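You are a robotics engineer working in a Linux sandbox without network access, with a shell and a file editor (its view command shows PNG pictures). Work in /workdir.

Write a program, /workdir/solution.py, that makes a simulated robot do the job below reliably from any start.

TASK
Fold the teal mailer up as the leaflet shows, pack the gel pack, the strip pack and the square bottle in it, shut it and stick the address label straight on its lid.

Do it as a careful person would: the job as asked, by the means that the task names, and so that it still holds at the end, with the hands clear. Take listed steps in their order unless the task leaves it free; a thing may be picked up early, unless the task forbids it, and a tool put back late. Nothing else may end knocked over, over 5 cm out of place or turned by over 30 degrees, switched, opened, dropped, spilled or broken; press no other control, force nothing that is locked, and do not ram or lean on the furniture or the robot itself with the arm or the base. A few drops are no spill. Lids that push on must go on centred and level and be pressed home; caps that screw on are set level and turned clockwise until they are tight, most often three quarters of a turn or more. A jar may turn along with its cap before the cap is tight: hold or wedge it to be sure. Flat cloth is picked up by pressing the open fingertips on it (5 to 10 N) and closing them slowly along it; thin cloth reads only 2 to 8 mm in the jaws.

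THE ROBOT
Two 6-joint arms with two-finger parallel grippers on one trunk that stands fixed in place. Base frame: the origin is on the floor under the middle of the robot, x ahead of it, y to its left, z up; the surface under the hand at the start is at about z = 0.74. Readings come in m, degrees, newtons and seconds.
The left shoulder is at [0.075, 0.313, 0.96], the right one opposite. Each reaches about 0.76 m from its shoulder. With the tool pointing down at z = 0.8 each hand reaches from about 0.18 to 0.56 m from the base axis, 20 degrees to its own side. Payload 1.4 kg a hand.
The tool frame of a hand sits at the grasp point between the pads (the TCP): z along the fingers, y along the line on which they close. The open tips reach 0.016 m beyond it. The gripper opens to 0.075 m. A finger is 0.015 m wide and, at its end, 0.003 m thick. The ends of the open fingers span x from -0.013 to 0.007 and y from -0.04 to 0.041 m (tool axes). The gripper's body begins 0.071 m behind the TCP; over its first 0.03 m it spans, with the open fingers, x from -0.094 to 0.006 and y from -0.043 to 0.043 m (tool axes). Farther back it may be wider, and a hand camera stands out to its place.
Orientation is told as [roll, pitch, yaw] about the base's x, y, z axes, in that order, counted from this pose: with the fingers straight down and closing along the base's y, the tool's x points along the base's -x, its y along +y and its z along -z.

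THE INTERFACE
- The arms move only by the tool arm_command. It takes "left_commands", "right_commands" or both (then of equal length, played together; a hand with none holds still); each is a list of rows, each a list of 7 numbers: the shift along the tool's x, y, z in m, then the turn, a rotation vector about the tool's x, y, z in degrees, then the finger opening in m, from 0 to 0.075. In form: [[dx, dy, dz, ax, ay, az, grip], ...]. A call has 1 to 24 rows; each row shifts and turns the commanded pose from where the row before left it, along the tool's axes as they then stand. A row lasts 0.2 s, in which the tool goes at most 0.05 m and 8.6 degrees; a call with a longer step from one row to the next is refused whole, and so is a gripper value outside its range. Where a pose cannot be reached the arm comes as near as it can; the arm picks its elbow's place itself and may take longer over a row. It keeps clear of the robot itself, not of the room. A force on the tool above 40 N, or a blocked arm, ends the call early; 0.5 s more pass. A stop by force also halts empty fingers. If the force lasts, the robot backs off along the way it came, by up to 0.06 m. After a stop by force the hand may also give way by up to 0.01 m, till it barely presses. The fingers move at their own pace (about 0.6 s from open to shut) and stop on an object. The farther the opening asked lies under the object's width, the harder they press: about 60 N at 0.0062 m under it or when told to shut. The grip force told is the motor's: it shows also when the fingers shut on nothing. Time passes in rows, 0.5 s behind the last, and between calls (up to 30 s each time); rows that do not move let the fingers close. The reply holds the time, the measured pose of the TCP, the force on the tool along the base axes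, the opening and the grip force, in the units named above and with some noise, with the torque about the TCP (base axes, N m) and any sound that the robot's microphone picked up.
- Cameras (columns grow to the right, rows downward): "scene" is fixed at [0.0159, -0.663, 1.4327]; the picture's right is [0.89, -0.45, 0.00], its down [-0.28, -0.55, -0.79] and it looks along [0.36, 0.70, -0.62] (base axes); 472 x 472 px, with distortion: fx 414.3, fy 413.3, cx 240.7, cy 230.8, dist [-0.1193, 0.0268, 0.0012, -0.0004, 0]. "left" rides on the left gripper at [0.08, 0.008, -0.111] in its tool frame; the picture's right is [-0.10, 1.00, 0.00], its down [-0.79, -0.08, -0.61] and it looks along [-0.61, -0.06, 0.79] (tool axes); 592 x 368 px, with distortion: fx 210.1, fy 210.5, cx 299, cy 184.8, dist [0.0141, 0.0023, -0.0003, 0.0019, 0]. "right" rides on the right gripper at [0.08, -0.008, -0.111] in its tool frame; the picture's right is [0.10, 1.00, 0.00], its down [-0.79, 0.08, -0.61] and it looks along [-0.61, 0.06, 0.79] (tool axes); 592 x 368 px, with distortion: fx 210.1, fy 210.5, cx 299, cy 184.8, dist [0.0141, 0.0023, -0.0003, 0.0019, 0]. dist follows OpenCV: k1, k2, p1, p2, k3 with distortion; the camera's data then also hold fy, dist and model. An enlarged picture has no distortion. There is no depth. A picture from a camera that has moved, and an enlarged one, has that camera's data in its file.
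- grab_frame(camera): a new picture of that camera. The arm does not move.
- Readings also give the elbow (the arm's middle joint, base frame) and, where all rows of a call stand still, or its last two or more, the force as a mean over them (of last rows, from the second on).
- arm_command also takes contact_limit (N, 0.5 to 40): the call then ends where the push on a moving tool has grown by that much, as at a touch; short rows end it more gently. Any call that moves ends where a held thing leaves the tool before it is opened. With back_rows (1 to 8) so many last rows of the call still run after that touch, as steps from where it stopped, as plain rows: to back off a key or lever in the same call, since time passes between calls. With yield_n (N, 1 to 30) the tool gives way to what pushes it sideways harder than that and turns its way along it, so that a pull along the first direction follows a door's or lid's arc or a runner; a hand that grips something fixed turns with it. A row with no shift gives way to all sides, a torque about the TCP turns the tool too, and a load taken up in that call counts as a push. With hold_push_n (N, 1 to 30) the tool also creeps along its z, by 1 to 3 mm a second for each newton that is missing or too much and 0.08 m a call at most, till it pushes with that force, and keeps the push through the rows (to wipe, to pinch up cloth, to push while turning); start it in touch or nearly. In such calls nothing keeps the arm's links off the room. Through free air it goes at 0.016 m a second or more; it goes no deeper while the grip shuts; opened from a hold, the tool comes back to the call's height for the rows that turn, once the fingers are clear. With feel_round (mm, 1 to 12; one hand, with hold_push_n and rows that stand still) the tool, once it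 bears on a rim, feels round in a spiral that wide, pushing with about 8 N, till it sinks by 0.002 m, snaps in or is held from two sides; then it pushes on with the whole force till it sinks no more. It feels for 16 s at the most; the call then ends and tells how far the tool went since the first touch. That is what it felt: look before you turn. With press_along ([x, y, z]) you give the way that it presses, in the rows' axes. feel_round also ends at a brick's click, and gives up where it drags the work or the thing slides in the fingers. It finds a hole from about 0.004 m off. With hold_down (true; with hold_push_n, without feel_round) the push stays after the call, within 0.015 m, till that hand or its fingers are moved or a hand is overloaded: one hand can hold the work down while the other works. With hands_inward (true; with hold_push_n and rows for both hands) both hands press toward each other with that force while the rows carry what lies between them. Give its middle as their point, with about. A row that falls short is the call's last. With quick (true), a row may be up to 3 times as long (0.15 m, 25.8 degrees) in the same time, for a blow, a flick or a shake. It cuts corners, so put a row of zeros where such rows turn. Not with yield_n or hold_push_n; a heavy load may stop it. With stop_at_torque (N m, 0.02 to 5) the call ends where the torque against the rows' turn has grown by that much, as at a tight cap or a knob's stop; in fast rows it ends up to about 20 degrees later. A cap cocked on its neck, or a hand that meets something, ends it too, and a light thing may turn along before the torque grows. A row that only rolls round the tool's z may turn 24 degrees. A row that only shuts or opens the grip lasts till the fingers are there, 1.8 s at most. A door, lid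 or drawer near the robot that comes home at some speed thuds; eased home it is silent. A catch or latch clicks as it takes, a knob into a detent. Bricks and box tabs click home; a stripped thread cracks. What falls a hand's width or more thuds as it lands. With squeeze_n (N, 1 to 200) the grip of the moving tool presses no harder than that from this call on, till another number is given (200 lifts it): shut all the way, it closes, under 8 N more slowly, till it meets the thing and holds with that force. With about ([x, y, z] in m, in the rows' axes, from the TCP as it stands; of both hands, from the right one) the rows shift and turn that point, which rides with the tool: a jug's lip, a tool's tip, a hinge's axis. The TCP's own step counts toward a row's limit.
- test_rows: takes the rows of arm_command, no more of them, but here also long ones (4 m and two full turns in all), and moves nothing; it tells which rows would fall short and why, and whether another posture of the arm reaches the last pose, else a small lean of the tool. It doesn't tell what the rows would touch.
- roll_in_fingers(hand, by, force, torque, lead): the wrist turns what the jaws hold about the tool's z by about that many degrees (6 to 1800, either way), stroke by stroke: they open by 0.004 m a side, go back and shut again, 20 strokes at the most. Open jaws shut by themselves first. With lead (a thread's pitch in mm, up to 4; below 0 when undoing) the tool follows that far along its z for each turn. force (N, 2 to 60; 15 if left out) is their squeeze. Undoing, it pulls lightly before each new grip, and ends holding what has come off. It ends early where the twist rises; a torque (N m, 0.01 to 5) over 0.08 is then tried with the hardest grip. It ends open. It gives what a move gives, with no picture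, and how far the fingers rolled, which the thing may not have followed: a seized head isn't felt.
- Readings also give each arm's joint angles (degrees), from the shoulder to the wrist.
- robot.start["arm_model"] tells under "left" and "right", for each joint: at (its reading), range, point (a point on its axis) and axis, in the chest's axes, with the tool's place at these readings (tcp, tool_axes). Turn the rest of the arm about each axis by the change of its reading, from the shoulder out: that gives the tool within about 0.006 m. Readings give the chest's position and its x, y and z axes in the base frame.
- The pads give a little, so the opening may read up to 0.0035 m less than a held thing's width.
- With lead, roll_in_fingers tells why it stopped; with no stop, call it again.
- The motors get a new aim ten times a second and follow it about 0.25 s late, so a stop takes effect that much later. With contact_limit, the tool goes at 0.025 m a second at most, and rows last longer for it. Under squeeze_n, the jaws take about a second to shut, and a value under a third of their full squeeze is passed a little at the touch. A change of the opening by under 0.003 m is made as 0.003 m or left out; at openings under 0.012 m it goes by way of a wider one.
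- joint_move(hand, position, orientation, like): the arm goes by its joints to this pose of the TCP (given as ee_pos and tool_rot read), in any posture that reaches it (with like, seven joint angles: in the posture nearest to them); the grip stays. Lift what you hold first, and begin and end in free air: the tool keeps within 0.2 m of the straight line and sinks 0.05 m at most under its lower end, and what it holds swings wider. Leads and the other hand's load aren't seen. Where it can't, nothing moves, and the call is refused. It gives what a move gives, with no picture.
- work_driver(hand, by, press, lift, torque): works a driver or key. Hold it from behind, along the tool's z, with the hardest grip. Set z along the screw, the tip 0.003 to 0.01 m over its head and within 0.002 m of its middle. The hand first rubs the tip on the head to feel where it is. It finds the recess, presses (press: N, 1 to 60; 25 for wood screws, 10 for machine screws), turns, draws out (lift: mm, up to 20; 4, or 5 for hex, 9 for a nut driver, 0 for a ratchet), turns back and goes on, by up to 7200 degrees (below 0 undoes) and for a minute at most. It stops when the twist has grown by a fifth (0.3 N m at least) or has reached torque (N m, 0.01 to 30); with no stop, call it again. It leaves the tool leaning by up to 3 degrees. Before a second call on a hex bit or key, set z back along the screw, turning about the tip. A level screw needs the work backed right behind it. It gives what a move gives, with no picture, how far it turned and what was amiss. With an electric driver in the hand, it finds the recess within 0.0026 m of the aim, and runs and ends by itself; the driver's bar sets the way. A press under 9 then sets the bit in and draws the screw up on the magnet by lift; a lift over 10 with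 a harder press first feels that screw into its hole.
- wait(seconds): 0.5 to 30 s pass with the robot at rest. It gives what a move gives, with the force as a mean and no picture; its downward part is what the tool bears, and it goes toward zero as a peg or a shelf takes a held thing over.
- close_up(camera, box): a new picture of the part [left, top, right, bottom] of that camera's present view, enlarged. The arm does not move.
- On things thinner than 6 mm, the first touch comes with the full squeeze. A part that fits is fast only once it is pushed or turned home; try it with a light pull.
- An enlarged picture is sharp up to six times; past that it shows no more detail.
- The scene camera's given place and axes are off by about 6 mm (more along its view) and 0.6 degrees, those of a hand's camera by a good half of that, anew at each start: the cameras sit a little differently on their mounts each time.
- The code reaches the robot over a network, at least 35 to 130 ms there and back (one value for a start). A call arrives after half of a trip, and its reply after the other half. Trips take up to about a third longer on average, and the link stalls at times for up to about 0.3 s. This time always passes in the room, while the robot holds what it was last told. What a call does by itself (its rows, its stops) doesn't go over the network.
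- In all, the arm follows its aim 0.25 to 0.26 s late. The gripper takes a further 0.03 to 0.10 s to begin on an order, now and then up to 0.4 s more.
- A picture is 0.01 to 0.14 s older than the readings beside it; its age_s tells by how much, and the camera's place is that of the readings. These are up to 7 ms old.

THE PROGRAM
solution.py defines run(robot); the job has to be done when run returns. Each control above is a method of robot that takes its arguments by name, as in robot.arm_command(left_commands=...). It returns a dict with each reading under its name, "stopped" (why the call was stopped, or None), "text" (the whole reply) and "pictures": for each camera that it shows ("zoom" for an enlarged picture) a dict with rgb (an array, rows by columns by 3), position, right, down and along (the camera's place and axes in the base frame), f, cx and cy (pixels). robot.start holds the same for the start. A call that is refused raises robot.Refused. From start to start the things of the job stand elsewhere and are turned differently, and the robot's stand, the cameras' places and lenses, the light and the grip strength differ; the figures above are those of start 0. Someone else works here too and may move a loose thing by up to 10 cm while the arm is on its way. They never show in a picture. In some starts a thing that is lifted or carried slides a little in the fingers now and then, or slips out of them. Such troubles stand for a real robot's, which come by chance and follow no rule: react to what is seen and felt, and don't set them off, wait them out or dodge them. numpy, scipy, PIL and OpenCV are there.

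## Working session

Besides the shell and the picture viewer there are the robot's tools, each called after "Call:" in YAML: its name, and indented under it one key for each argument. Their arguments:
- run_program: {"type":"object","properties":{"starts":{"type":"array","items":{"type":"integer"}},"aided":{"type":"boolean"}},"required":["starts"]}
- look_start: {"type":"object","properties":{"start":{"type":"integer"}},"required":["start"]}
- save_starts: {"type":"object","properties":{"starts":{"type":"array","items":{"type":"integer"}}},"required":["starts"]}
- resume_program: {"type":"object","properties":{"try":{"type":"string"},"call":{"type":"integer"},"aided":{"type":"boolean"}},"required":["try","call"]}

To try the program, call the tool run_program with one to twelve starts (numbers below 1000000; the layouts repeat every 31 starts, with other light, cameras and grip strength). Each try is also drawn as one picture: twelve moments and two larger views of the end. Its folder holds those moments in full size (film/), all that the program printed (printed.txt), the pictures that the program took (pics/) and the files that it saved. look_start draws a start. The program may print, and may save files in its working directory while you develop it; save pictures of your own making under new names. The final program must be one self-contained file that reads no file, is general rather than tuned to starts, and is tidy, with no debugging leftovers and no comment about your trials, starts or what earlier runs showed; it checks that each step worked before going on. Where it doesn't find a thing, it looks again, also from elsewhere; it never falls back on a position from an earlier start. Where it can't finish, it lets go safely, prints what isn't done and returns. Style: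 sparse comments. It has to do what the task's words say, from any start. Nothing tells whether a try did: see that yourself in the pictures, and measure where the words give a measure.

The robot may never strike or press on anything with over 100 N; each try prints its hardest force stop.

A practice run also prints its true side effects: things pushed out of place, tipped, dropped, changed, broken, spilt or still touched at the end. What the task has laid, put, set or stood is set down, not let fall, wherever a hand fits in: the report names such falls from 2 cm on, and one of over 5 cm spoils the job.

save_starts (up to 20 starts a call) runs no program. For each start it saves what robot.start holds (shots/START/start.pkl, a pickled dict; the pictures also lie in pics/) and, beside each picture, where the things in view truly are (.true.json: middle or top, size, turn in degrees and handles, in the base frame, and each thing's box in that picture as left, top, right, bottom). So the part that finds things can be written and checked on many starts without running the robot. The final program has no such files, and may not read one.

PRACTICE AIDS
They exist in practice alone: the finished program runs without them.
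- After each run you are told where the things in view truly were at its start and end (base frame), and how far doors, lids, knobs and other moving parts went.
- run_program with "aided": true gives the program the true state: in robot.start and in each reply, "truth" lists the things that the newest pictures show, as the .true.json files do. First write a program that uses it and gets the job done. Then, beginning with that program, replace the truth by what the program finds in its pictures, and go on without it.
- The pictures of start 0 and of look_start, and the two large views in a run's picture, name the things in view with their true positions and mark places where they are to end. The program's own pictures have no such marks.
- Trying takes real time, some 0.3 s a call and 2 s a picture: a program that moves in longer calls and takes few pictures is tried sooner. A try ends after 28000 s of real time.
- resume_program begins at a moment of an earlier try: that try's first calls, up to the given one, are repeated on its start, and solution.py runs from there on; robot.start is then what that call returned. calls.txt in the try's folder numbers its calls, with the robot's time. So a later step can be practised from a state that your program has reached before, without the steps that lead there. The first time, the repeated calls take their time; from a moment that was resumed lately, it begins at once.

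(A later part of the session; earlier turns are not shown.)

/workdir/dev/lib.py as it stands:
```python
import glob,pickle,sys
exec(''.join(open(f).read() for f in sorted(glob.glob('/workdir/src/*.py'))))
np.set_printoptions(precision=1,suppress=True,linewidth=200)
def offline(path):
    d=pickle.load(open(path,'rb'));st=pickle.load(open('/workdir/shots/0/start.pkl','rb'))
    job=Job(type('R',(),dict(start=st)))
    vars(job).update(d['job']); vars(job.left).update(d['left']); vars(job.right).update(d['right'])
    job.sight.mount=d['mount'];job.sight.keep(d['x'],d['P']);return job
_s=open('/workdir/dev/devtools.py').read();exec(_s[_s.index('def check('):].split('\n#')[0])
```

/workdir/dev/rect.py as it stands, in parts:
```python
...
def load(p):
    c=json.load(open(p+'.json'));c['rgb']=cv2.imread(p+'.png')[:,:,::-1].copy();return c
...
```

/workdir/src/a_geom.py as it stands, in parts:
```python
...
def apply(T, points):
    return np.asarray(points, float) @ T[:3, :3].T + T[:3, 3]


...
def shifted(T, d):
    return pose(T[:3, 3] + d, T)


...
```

```bash
cd /workdir; ls pics | head -50; ls runs | tail -12; ls shots/14 shots/14/pics; python3 -c "
import json
d=json.load(open('shots/14/pics/000_scene.true.json'))
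for t in (d if isinstance(d,list) else d.get('things',d)): print(json.dumps(t)[:420])
"
```

```text
m.png
r.png
020_start2
021_start21
022_start107
022_start14
022_start45
022_start76
023_start14
023_start45
024_start14
025_start14
026_start14
027_start0
shots/14:
pics
start.pkl

shots/14/pics:
000_left.json
000_left.png
000_left.true.json
000_right.json
000_right.png
000_right.true.json
000_scene.json
000_scene.png
000_scene.true.json
{"name": "teal mailer", "centre": [0.434, -0.061, 0.741], "size": [0.196, 0.108, 0.003], "yaw": -91.0, "tilt": 0, "foot_top_z": [0.74, 0.743], "box": [253, 250, 312, 319]}
{"name": "gel pack", "centre": [0.461, 0.218, 0.748], "size": [0.09, 0.048, 0.017], "yaw": -11.0, "tilt": 0, "foot_top_z": [0.74, 0.757], "box": [207, 350, 255, 388]}
{"name": "teal mailer inside", "top": [0.438, -0.061, 0.743], "size": [0.152, 0.081], "yaw": -91.0}
{"name": "strip pack", "centre": [0.7, 0.185, 0.748], "size": [0.085, 0.036, 0.017], "yaw": -162.0, "tilt": 0, "foot_top_z": [0.74, 0.757], "box": [116, 312, 158, 332]}
{"name": "square bottle", "centre": [0.574, 0.184, 0.755], "size": [0.085, 0.03, 0.03], "yaw": 133.0, "tilt": 0, "foot_top_z": [0.74, 0.77], "box": [177, 318, 201, 356]}
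{"name": "address label", "centre": [0.658, -0.382, 0.815], "size": [0.092, 0.092, 0.0], "yaw": -76.0, "tilt": 0, "foot_top_z": [0.814, 0.816], "box": [235, 154, 265, 175]}
{"name": "teal mailer right front ear", "centre": [0.35, -0.178, 0.741], "handles": [[0.353, -0.196, 0.741]], "moves": "turns", "axis": [-1.0, 0.02, 0.0], "pivot": [0.348, -0.154, 0.741], "now": -0.0, "shut_open": [90.0, 0.0], "box": [340, 254, 350, 269]}
{"name": "teal mailer front wall", "centre": [0.351, -0.059, 0.741], "moves": "turns", "axis": [0.02, 1.0, 0.0], "pivot": [0.38, -0.06, 0.741], "now": -0.0, "shut_open": [90.0, 0.0], "box": [298, 266, 348, 327]}
{"name": "teal mailer left front ear", "centre": [0.354, 0.06, 0.741], "handles": [[0.359, 0.078, 0.741]], "moves": "turns", "axis": [1.0, -0.02, 0.0], "pivot": [0.352, 0.036, 0.741], "now": -0.0, "shut_open": [90.0, 0.0], "box": [292, 318, 322, 341]}
{"name": "teal mailer right outer wall", "centre": [0.431, -0.188, 0.741], "moves": "turns", "axis": [-1.0, 0.02, 0.0], "pivot": [0.432, -0.159, 0.741], "now": -0.0, "shut_open": [90.0, 0.0], "box": [283, 244, 302, 255]}
{"name": "teal mailer right wall top", "centre": [0.431, -0.22, 0.741], "moves": "turns", "axis": [-1.0, 0.02, 0.0], "pivot": [0.431, -0.217, 0.741], "now": 0.0, "shut_open": [90.0, 0.0]}
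{"name": "teal mailer left inner wall", "centre": [0.437, 0.131, 0.741], "handles": [[0.438, 0.152, 0.741]], "moves": "turns", "axis": [1.0, -0.02, 0.0], "pivot": [0.437, 0.102, 0.741], "now": 0.0, "shut_open": [90.0, 0.0], "box": [232, 325, 285, 360]}
{"name": "teal mailer left wall top", "centre": [0.437, 0.099, 0.741], "moves": "turns", "axis": [1.0, -0.02, 0.0], "pivot": [0.437, 0.096, 0.741], "now": 0.0, "shut_open": [90.0, 0.0], "box": [242, 324, 287, 341]}
{"name": "teal mailer right inner wall", "centre": [0.43, -0.252, 0.741], "handles": [[0.43, -0.273, 0.741]], "moves": "turns", "axis": [-1.0, 0.02, 0.0], "pivot": [0.431, -0.224, 0.741], "now": 0.0, "shut_open": [90.0, 0.0]}
{"name": "teal mailer left outer wall", "centre": [0.436, 0.067, 0.741], "moves": "turns", "axis": [1.0, -0.02, 0.0], "pivot": [0.436, 0.038, 0.741], "now": -0.0, "shut_open": [90.0, 0.0], "box": [241, 304, 298, 340]}
{"name": "teal mailer right back ear", "centre": [0.513, -0.181, 0.741], "handles": [[0.509, -0.199, 0.741]], "moves": "turns", "axis": [-1.0, 0.02, 0.0], "pivot": [0.516, -0.157, 0.741], "now": 0.0, "shut_open": [90.0, 0.0], "box": [263, 235, 286, 250]}
```

View /workdir/start0/pics/000_scene.png

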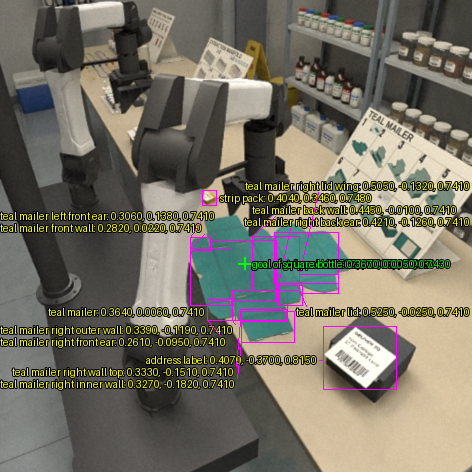

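```bash
cd /workdir; cat dev/top.py; python3 - <<'E'
import json,glob
for s in range(31):
    T={}
    for f in glob.glob(f'shots/{s}/pics/*.true.json'):
        d=json.load(open(f))
        for t in (d if isinstance(d,list) else d.get('things',d)): T[t['name']]=t
    def p(n):
        t=T.get(n)
        return f"({t['centre'][0]*1000:.0f},{t['centre'][1]*1000:.0f},{t['yaw']:.0f})" if t else '-'
    j=json.load(open(f'shots/{s}/pics/000_scene.json'))
    print(s,p('teal mailer'),'lab',p('address label'),'g',p('gel pack'),'s',p('strip pack'),'b',p('square bottle'),'cam',[round(v,2) for v in j['position']])
print(sorted(T))
E
```

```text
exec(open('dev/lib.py').read())
import json
sys.path.insert(0,'dev');from mont import mont
def top(s,cell=4.0,cam='scene'):
    st=pickle.load(open(f'shots/{s}/start.pkl','rb'));b=Body(type('R',(),dict(start=st)))
    sh=Shot(cam,st['pictures'][cam],b)
    gx,gy=np.meshgrid(np.arange(900,100,-cell),np.arange(600,-600,-cell),indexing='ij')
    uv=sh.project(np.dstack([gx,gy,0*gx+TABLE]));im=(sample(sh.rgb,uv)*sh.within(uv)[...,None])[...,::-1].astype('u1').copy()
    for x in range(200,900,100): cv2.line(im,(0,int((900-x)/cell)),(6,int((900-x)/cell)),(0,0,255),1);cv2.line(im,(147,int((900-x)/cell)),(153,int((900-x)/cell)),(0,0,255),1)
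    cv2.putText(im,str(s),(10,14),0,.5,(0,255,255),1);return im
if __name__=='__main__': mont([top(s) for s in range(30)],'pics/m.png',5)
0 (364,6,-101) lab (407,-370,-76) g (546,207,161) s (404,346,-76) b (312,286,113) cam [0.02, -0.66, 1.43]
1 (447,64,-68) lab (402,-277,-102) g (645,327,159) s (534,384,103) b (447,461,-31) cam [0.27, 0.74, 1.64]
2 (463,5,-92) lab (491,-381,-102) g (575,401,18) s (446,375,92) b (378,274,161) cam [0.1, 0.84, 1.8]
3 (478,-64,23) lab (584,-293,-78) g (409,280,-32) s (644,337,-155) b (593,223,-140) cam [0.3, -0.55, 1.64]
4 (367,-11,-109) lab (366,-377,-80) g (449,292,-144) s (580,221,51) b (371,397,-44) cam [-0.08, -0.4, 1.62]
5 (388,-30,-84) lab (555,-413,-98) g (594,108,61) s (484,290,140) b (401,182,-91) cam [0.19, -1.0, 1.71]
6 (430,-59,-93) lab (503,-371,-95) g (517,254,119) s (413,264,61) b (606,359,9) cam [0.32, 0.61, 1.67]
7 (366,-105,-28) lab (476,-406,-72) g (497,347,65) s (275,154,10) b (325,263,125) cam [0.12, -0.69, 1.5]
8 (306,38,-103) lab (378,-392,-59) g (530,139,-23) s (548,256,-48) b (305,366,125) cam [0.12, 0.68, 1.48]
9 (445,14,-60) lab (645,-225,-93) g (564,258,93) s (435,327,-3) b (344,281,99) cam [-0.02, 1.3, 1.84]
10 (458,-55,-116) lab (502,-387,-74) g (365,314,165) s (617,219,171) b (438,219,-21) cam [0.32, -0.65, 1.62]
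11 (402,42,-83) lab (413,-413,-115) g (583,184,113) s (535,328,-71) b (415,261,93) cam [0.33, 0.68, 1.65]
12 (480,-122,-117) lab (474,-426,-120) g (746,212,-104) s (541,177,-111) b (542,329,-148) cam [0.4, -0.65, 1.66]
13 (435,66,-91) lab (402,-438,-76) g (612,172,9) s (574,297,-85) b (378,334,-178) cam [0.12, 1.04, 2.22]
14 (434,-61,-91) lab (658,-382,-76) g (461,218,-11) s (700,185,-162) b (574,184,133) cam [0.17, 0.81, 1.69]
15 (474,3,-87) lab (517,-391,-56) g (664,285,114) s (473,314,-19) b (421,430,-115) cam [-0.3, -1.24, 1.79]
16 (443,61,-116) lab (586,-373,-72) g (683,265,118) s (499,352,-129) b (386,303,155) cam [-0.13, 1.3, 1.74]
17 (384,-64,-111) lab (521,-327,-125) g (361,333,31) s (286,216,-140) b (498,177,150) cam [0.03, -0.72, 1.35]
18 (349,-51,-115) lab (461,-397,-115) g (444,295,134) s (594,229,-99) b (316,258,109) cam [0.03, -0.72, 1.38]
19 (420,-15,-103) lab (640,-417,-112) g (636,212,-163) s (453,272,-94) b (378,226,-90) cam [0.05, 0.46, 1.74]
20 (358,-155,-56) lab (499,-391,-114) g (423,174,-161) s (388,281,96) b (313,133,-64) cam [0.12, -0.71, 1.49]
21 (379,40,-90) lab (517,-312,-79) g (576,207,174) s (293,217,-175) b (369,342,-138) cam [0.07, -0.69, 1.34]
22 (406,-6,-63) lab (552,-405,-105) g (612,219,176) s (462,295,81) b (600,128,-22) cam [0.1, -0.71, 1.44]
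23 (450,81,-142) lab (586,-255,-94) g (385,301,-141) s (634,337,88) b (435,442,-30) cam [0.34, -0.59, 1.5]
24 (427,38,-126) lab (370,-389,-109) g (556,283,134) s (370,262,-16) b (329,394,168) cam [-0.07, -1.39, 1.78]
25 (461,-190,-86) lab (613,-503,-80) g (649,195,21) s (532,152,-115) b (396,109,-140) cam [0.38, -0.91, 1.42]
26 (443,-138,-111) lab (438,-522,-100) g (520,215,-84) s (389,116,103) b (392,224,127) cam [-0.31, -1.38, 1.82]
27 (490,30,-129) lab (571,-319,-81) g (546,275,-35) s (564,396,82) b (410,248,-108) cam [-0.53, 1.01, 1.81]
28 (467,-74,-111) lab (462,-451,-75) g (601,280,-142) s (696,176,2) b (422,230,117) cam [0.31, 0.54, 1.71]
29 (464,-9,-81) lab (565,-284,-126) g (536,409,38) s (643,301,-40) b (437,296,99) cam [0.29, -0.98, 1.54]
30 (457,144,-93) lab (480,-300,-75) g (734,261,111) s (564,393,165) b (430,452,-5) cam [0.23, 0.73, 1.59]
['address label', 'gel pack', 'square bottle', 'strip pack', 'teal mailer', 'teal mailer back wall', 'teal mailer front wall', 'teal mailer inside', 'teal mailer left front ear', 'teal mailer left outer wall', 'teal mailer right back ear', 'teal mailer right front ear', 'teal mailer right inner wall', 'teal mailer right lid wing', 'teal mailer right outer wall', 'teal mailer right wall top']
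```

```bash
cd /workdir; python3 dev/top.py; python3 -c "
import cv2;print(cv2.imread('pics/m.png').shape)"
```

```text
(1200, 1500, 3)
```

View /workdir/pics/m.png

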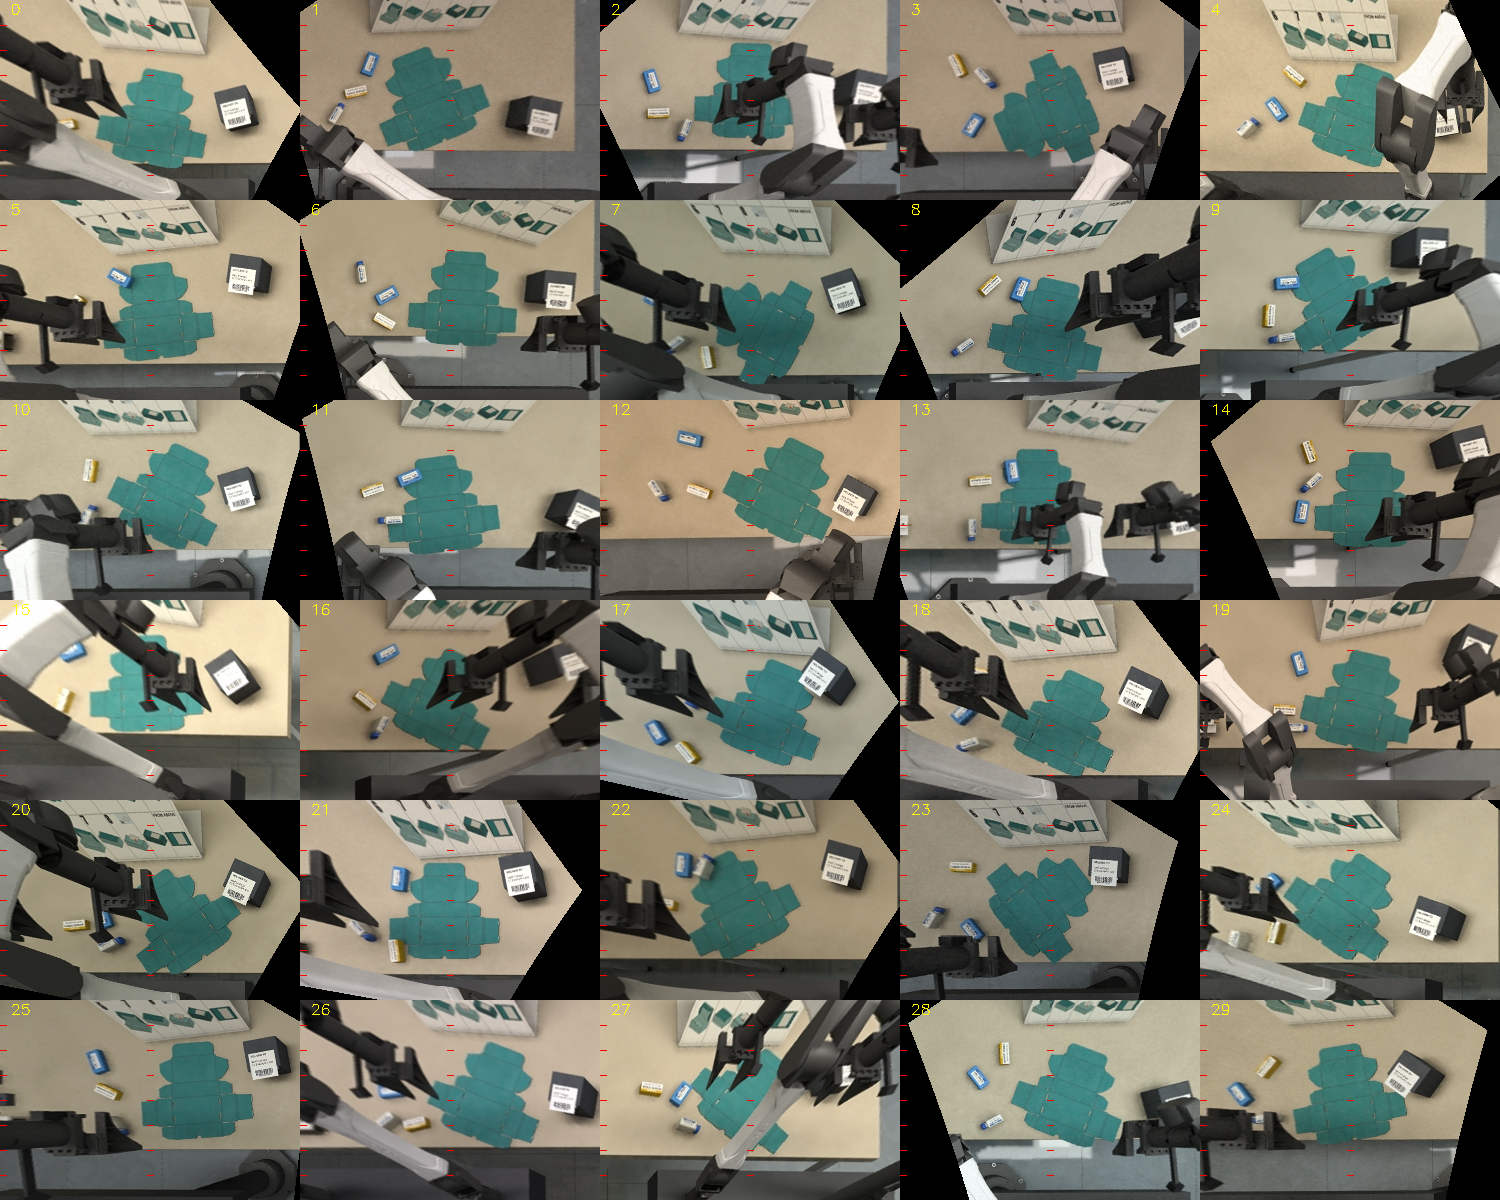

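```bash
cd /workdir; grep -l -i "drag" exp/*.py runs/*/log.txt 2>/dev/null; cat exp/e15.py; cut -c1-200 runs/023_start14/log.txt | sed -n 12,70p
```

```text
def experiment(job):
    S=job.sight;L,R=job.left,job.right
    job.survey()
    def F(x,y,z): return S.place[:3,:3]@vec(x,y,z)
    def H(x,y,z,yaw=90,lean=0,toward=180): return S.place@hand((x,y,z),yaw,lean,toward)
    def tip(): return apply(inv(S.place),R.at[:3,3])[[0,2]]
    T=H(-45,0,3,0,25,0)
    job.go(L,Aim(shifted(T,(0,0,40)),70),T,Aim(T,70,(0,0,-18)));log(state(job,L))
    save(job,'cal')
    def scoop(t,P,lean=0):
        n=('back ear' if t>0 else 'front ear',1);w='back' if t>0 else 'front';y=75*t
        job.go(R,H(156,y,50),H(156,y,18))
        S.expect_place(S.place,2);S.fit([S.shoot('right')])
        job.go(R,Aim(H(152,y,0,90,lean),0,F(0,0,-1.5)),Aim(H(146,y,0,90,lean),0,F(-2,0,-1)),Aim(H(146,y,0,90,lean),0,F(-P,0,-.5)),speed=40)
        out=[f'{tip()}']
        for a in (8,16,24,32,40,50):
            job.go(R,Aim(H(98+48*cos(a),y,48*sin(a),90,lean),0,F(-P*cos(a),0,-P*sin(a))),speed=30);out.append(f'{tip()}{ang(n,w)}')
            if tf(n)<a/3 and a>10: break
        job.go(R,shifted(R.at,F(5,0,5)),H(160,y,45));log('scoop',t,P,lean,' '.join(out),'rest',ang(n,w))
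        return tf(n)
    for P in {14:(3,5,8),45:(5,8,3)}[START]:
        if scoop(1,P)>8: break
    else: return
    n=[('back ear',1),'back']
    job.go(R,H(160,77,35,90,20),H(155,77,1,90,35))
    job.go(R,H(135,77,1,90,35),H(122,77,12,90,25),speed=50);log(ang(*n))
    def arc(a0,a1,hold):
        job.go(R,*[Aim(H(98+30*cos(a),77,3+30*sin(a),90,10),0,F(-sin(a),0,cos(a))*a/100) for a in np.linspace(a0,a1,8)],speed=70)
        a=ang(*n);h=hold
        while h>0: job.robot.wait(seconds=min(30,h));h-=30
        job.go(R,*[H(98+30*cos(a),77,3+30*sin(a),90,10) for a in np.linspace(a1,30,6)],speed=100)
        log('arc',a1,hold,a,'->',ang(*n))
    for a1,hold in {14:((110,0),)*5+((185,0),)*4,45:((110,0),(110,10),(110,30),(110,60),(110,90),(185,0),(185,20))}[START]: arc(30,a1,hold)
    job.go(R,H(160,77,80))
    for P in {14:(4,6,8),45:(6,8,3)}[START]:
        if scoop(-1,P,-5)>8: break
    else: return
    save(job,'ear')
    n=[('front ear',1),'front']
    log('later',ang(('back ear',1)))
    LE=50;y=-92
    job.go(R,H(165,y,35,90,LE),H(155,y,2,90,LE))
    for x in (135,120,108,102): job.go(R,Aim(H(x,y,2,90,LE),0,F(-1,0,-.5)),speed=50);log(x,tip(),ang(*n))
    for a in (8,16,24,32,45,60):
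        job.go(R,Aim(H(100,-54-40*cos(a),2+40*sin(a),90,LE),0,F(-2.5,sin(a),cos(a))),speed=40);log(a,tip(),ang(*n))
    snap(job,'b',('right',))
    job.go(R,H(150,-90,30,90,LE));log(ang(*n),truth_line())
[25] calib True 0.76
[27] l at [-47.3  -2.4  -0.2] goal [-45.  -0.   3.] F [  1.   -0.  -19.3] w 69.1
[27] SAVED cal
[35] scoop 1 3 0 [144.1  -0.5] [144.    3.7]4,-0 [143.5   6.7]8,-0 [142.9  10.3]11,-0 [124.8  19.7]0,0 rest 0,0
[44] scoop 1 5 0 [142.9  -0.7] [142.8   1.5]2,-0 [142.2   6.9]8,-0 [141.5  10.1]12,-0 [140.   16.5]20,-0 [121.7  22.6]4,-0 rest 4,-0
[54] scoop 1 8 0 [141.8  -0.8] [141.6   0.8]4,-0 [141.1   6. ]10,0 [139.7  11.1]17,-0 [139.3  12.4]18,-0 [137.8  17.3]24,-0 [134.   24.2]34,-0 rest 12,-0
[56] 18,0
[58] arc 110 0 97,-0 -> 55,-0
[60] arc 110 0 102,-0 -> 55,-0
[62] arc 110 0 105,-0 -> 55,-0
[64] arc 110 0 104,-0 -> 56,-0
[66] arc 110 0 105,-0 -> 57,-0
[68] arc 185 0 172,-0 -> 90,-0
[70] arc 185 0 172,-0 -> 95,-0
[72] arc 185 0 172,-0 -> 97,-0
[74] arc 185 0 172,-0 -> 99,-0
[83] scoop -1 4 -5 [143.8  -0.2] [143.6   3.9]4,0 [142.9   9.8]11,0 [140.7  16.6]19,0 [127.3  21.6]4,-0 rest 4,-0
[93] scoop -1 6 -5 [144.4  -0. ] [144.2   4.7]9,-0 [142.6  11. ]16,-0 [141.4  15. ]22,-0 [139.4  20.6]28,-0 [136.   26.1]36,-0 [130.1  33. ]47,-0 rest 20,-0
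[93] SAVED ear
[93] later ?
[95] 135 [133.5  -0. ] 20,-0
[96] 120 [120.6  -0. ] 29,-0
[97] 108 [108.9  -0.4] 42,-0
[98] 102 [102.7   0.1] 49,-0
[99] 8 [98.2  6.5] 56,3
[100] 16 [100.2   9.1] 56,3
[101] 24 [100.6  13.4] 59,6
[102] 32 [100.9  19.3] 73,4
[103] 45 [99.9 29.1] 82,2
[104] 60 [99.6 37. ] 84,2
[105] b [0.434, -0.059, 0.741] -91.0 t0 feR=84 front=2 | 
[106] 42,1 [0.434, -0.059, 0.741] -91.0 t0 feR=42 front=1
[106] real 231.25 cpu 6.57
```

```bash
cd /workdir; python3 - <<'E'
import pickle,numpy as np
d=pickle.load(open('runs/027_start0/probe.pkl','rb'))
print(type(d),len(d)); 
for x in (d[:3] if isinstance(d,list) else list(d.items())[:3]): print(x)
E
cat exp/e19.py 2>/dev/null | head -40; ls exp
```

```text
<class 'list'> 500
(array([[ 1.08664966e-01, -9.55855889e-01,  2.73004476e-01,
         4.70000000e+02],
       [-9.49491894e-01, -1.84741219e-02,  3.13247268e-01,
        -1.69135949e+02],
       [-2.94375728e-01, -2.93254541e-01, -9.09584908e-01,
         8.80000000e+02],
       [ 0.00000000e+00,  0.00000000e+00,  0.00000000e+00,
         1.00000000e+00]]), 'every row is in reach')
(array([[-8.39594340e-01, -5.43095868e-01, -1.13235068e-02,
         4.70000000e+02],
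       [-5.14322189e-01,  7.88058723e-01,  3.38284105e-01,
        -3.19527537e+02],
       [-1.74797112e-01,  2.89845351e-01, -9.40975899e-01,
         8.80000000e+02],
       [ 0.00000000e+00,  0.00000000e+00,  0.00000000e+00,
         1.00000000e+00]]), 'every row is in reach')
(array([[-9.55849531e-01, -2.63929317e-01,  1.29201351e-01,
         4.70000000e+02],
       [-2.59028535e-01,  9.64377032e-01,  5.36764263e-02,
        -2.14785965e+02],
       [-1.38765598e-01,  1.78397502e-02, -9.90164558e-01,
         8.30000000e+02],
       [ 0.00000000e+00,  0.00000000e+00,  0.00000000e+00,
         1.00000000e+00]]), "right hand would fall short: row 2 (row 2: the arm would meet the robot's body; short by 0.007 m and 0.0 degrees; no clear posture reaches the last pose from here; it does with the tool turned by [-14.0, -4.0, -2.0] degrees about the base axes)")
e1.py
e10.py
e11.py
e12.py
e13.py
e14.py
e15.py
e16.py
e17.py
e18.py
e2.py
e3.py
e4.py
e5.py
e6.py
e7.py
e8.py
e9.py
```

```bash
cd /workdir; grep -l probe exp/*.py dev/*.py; cat $(grep -l probe exp/*.py | head -1); tail -5 runs/027_start0/log.txt | cut -c1-200
```

```text
exp/e13.py
dev/t.py
def experiment(job):
    R=job.right;out=[];rng=np.random.default_rng(1)
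    while len(out)<500:
        y,z=rng.uniform(-330,50),rng.choice([742,760,790,830,880])
        A=hand((470,y,z),rng.uniform(-80,130),rng.uniform(0,60),rng.uniform(-50,130));B=shifted(A,(-250,0,0))
        if min(R.room(shifted(A,(-d,0,0))) for d in (0,100,200))<2 or apply(A,np.vstack(hand_parts(0)))[:,2].min()<730: continue
        r=SPY.r.test_rows(right_commands=[row(R.read,A,0),row(A,B,0)])
        out.append((A,r['text']))
    pickle.dump(out,open('probe.pkl','wb'))
[0] real 43.32 cpu 2.14
```

```bash
cd /workdir; cat > dev/trunk.py <<'E'
exec(open('dev/lib.py').read())
import re
d=pickle.load(open('runs/027_start0/probe.pkl','rb'))
hit=[];free=[]
for A,t in d:
    if t.startswith('every'): free.append(shifted(A,(-250,0,0)))
    elif 'row 1' not in t and "robot's body" in t:
        m=re.search(r'short by ([\d.]+) m and ([\d.]+) deg',t)
        if float(m[2])<3: hit.append(shifted(A,(-250+1000*float(m[1]),0,0)))
print(len(hit),len(free))
C=np.array([(87,-8,-136),(-44,-6,-195),(-37,-2,-59)],float)
def dist(T,p):
    c=apply(T,C)
    a=np.hypot(np.maximum(c[:,0]-p[0],0),np.maximum(c[:,2]-p[1],0))
    b=np.linalg.norm(np.maximum(np.c_[c[:,0]-p[2],abs(abs(c[:,1])-300)-p[3],c[:,2]-p[4]],0),axis=1)
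    return (np.minimum(a,b)-p[5:8]).min()
def res(p): return np.r_[[dist(T,p) for T in hit],[min(0,dist(T,p)) for T in free],.1*(p-p0)]
p0=np.array([150,850,150,60,950,30,48,90.])
r=least_squares(res,p0,loss='soft_l1',f_scale=8);print(r.x,np.percentile([dist(T,r.x) for T in hit],[0,5,25,50,75,95,100]),np.percentile([dist(T,r.x) for T in free],[0,5,25]))
E
python3 dev/trunk.py
```

```text
269 226
[253.2 896.6 189.3 120.5 983.7   0.    0.    0. ] [-0.  -0.  -0.  -0.  -0.  -0.   0.6] [-0. -0. -0.]
```

```bash
cd /workdir; python3 - <<'E'
s=open('dev/trunk.py').read()
s=s[:s.index('def dist')]+'''
def sd(v): return np.linalg.norm(np.maximum(v,0),axis=1)+np.minimum(v.max(1),0)
def dist(T,p):
    c=apply(T,C)
    a=sd(np.c_[c[:,0]-p[0],c[:,2]-p[1]])
    b=sd(np.c_[c[:,0]-p[2],abs(abs(c[:,1])-300)-p[3],c[:,2]-p[4]])
    return (np.minimum(a,b)-p[5:8]).min()
def res(p): return np.r_[[dist(T,p) for T in hit],[min(0,dist(T,p)) for T in free],.3*(p-p0)]
p0=np.array([150,850,150,60,950,30,48,90.])
r=least_squares(res,p0,loss='soft_l1',f_scale=8);print(r.x,np.percentile([dist(T,r.x) for T in hit],[0,5,25,50,75,95,100]),np.percentile([dist(T,r.x) for T in free],[0,5,25]))
'''
open('dev/trunk.py','w').write(s)
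E
python3 dev/trunk.py
```

```text
269 226
[150.4 845.3  99.2  39.6 962.3  30.6  51.9  87.6] [-36.6 -10.1  -2.    1.1   3.4  10.6  19.4] [-21.   -9.6   3.7]
```

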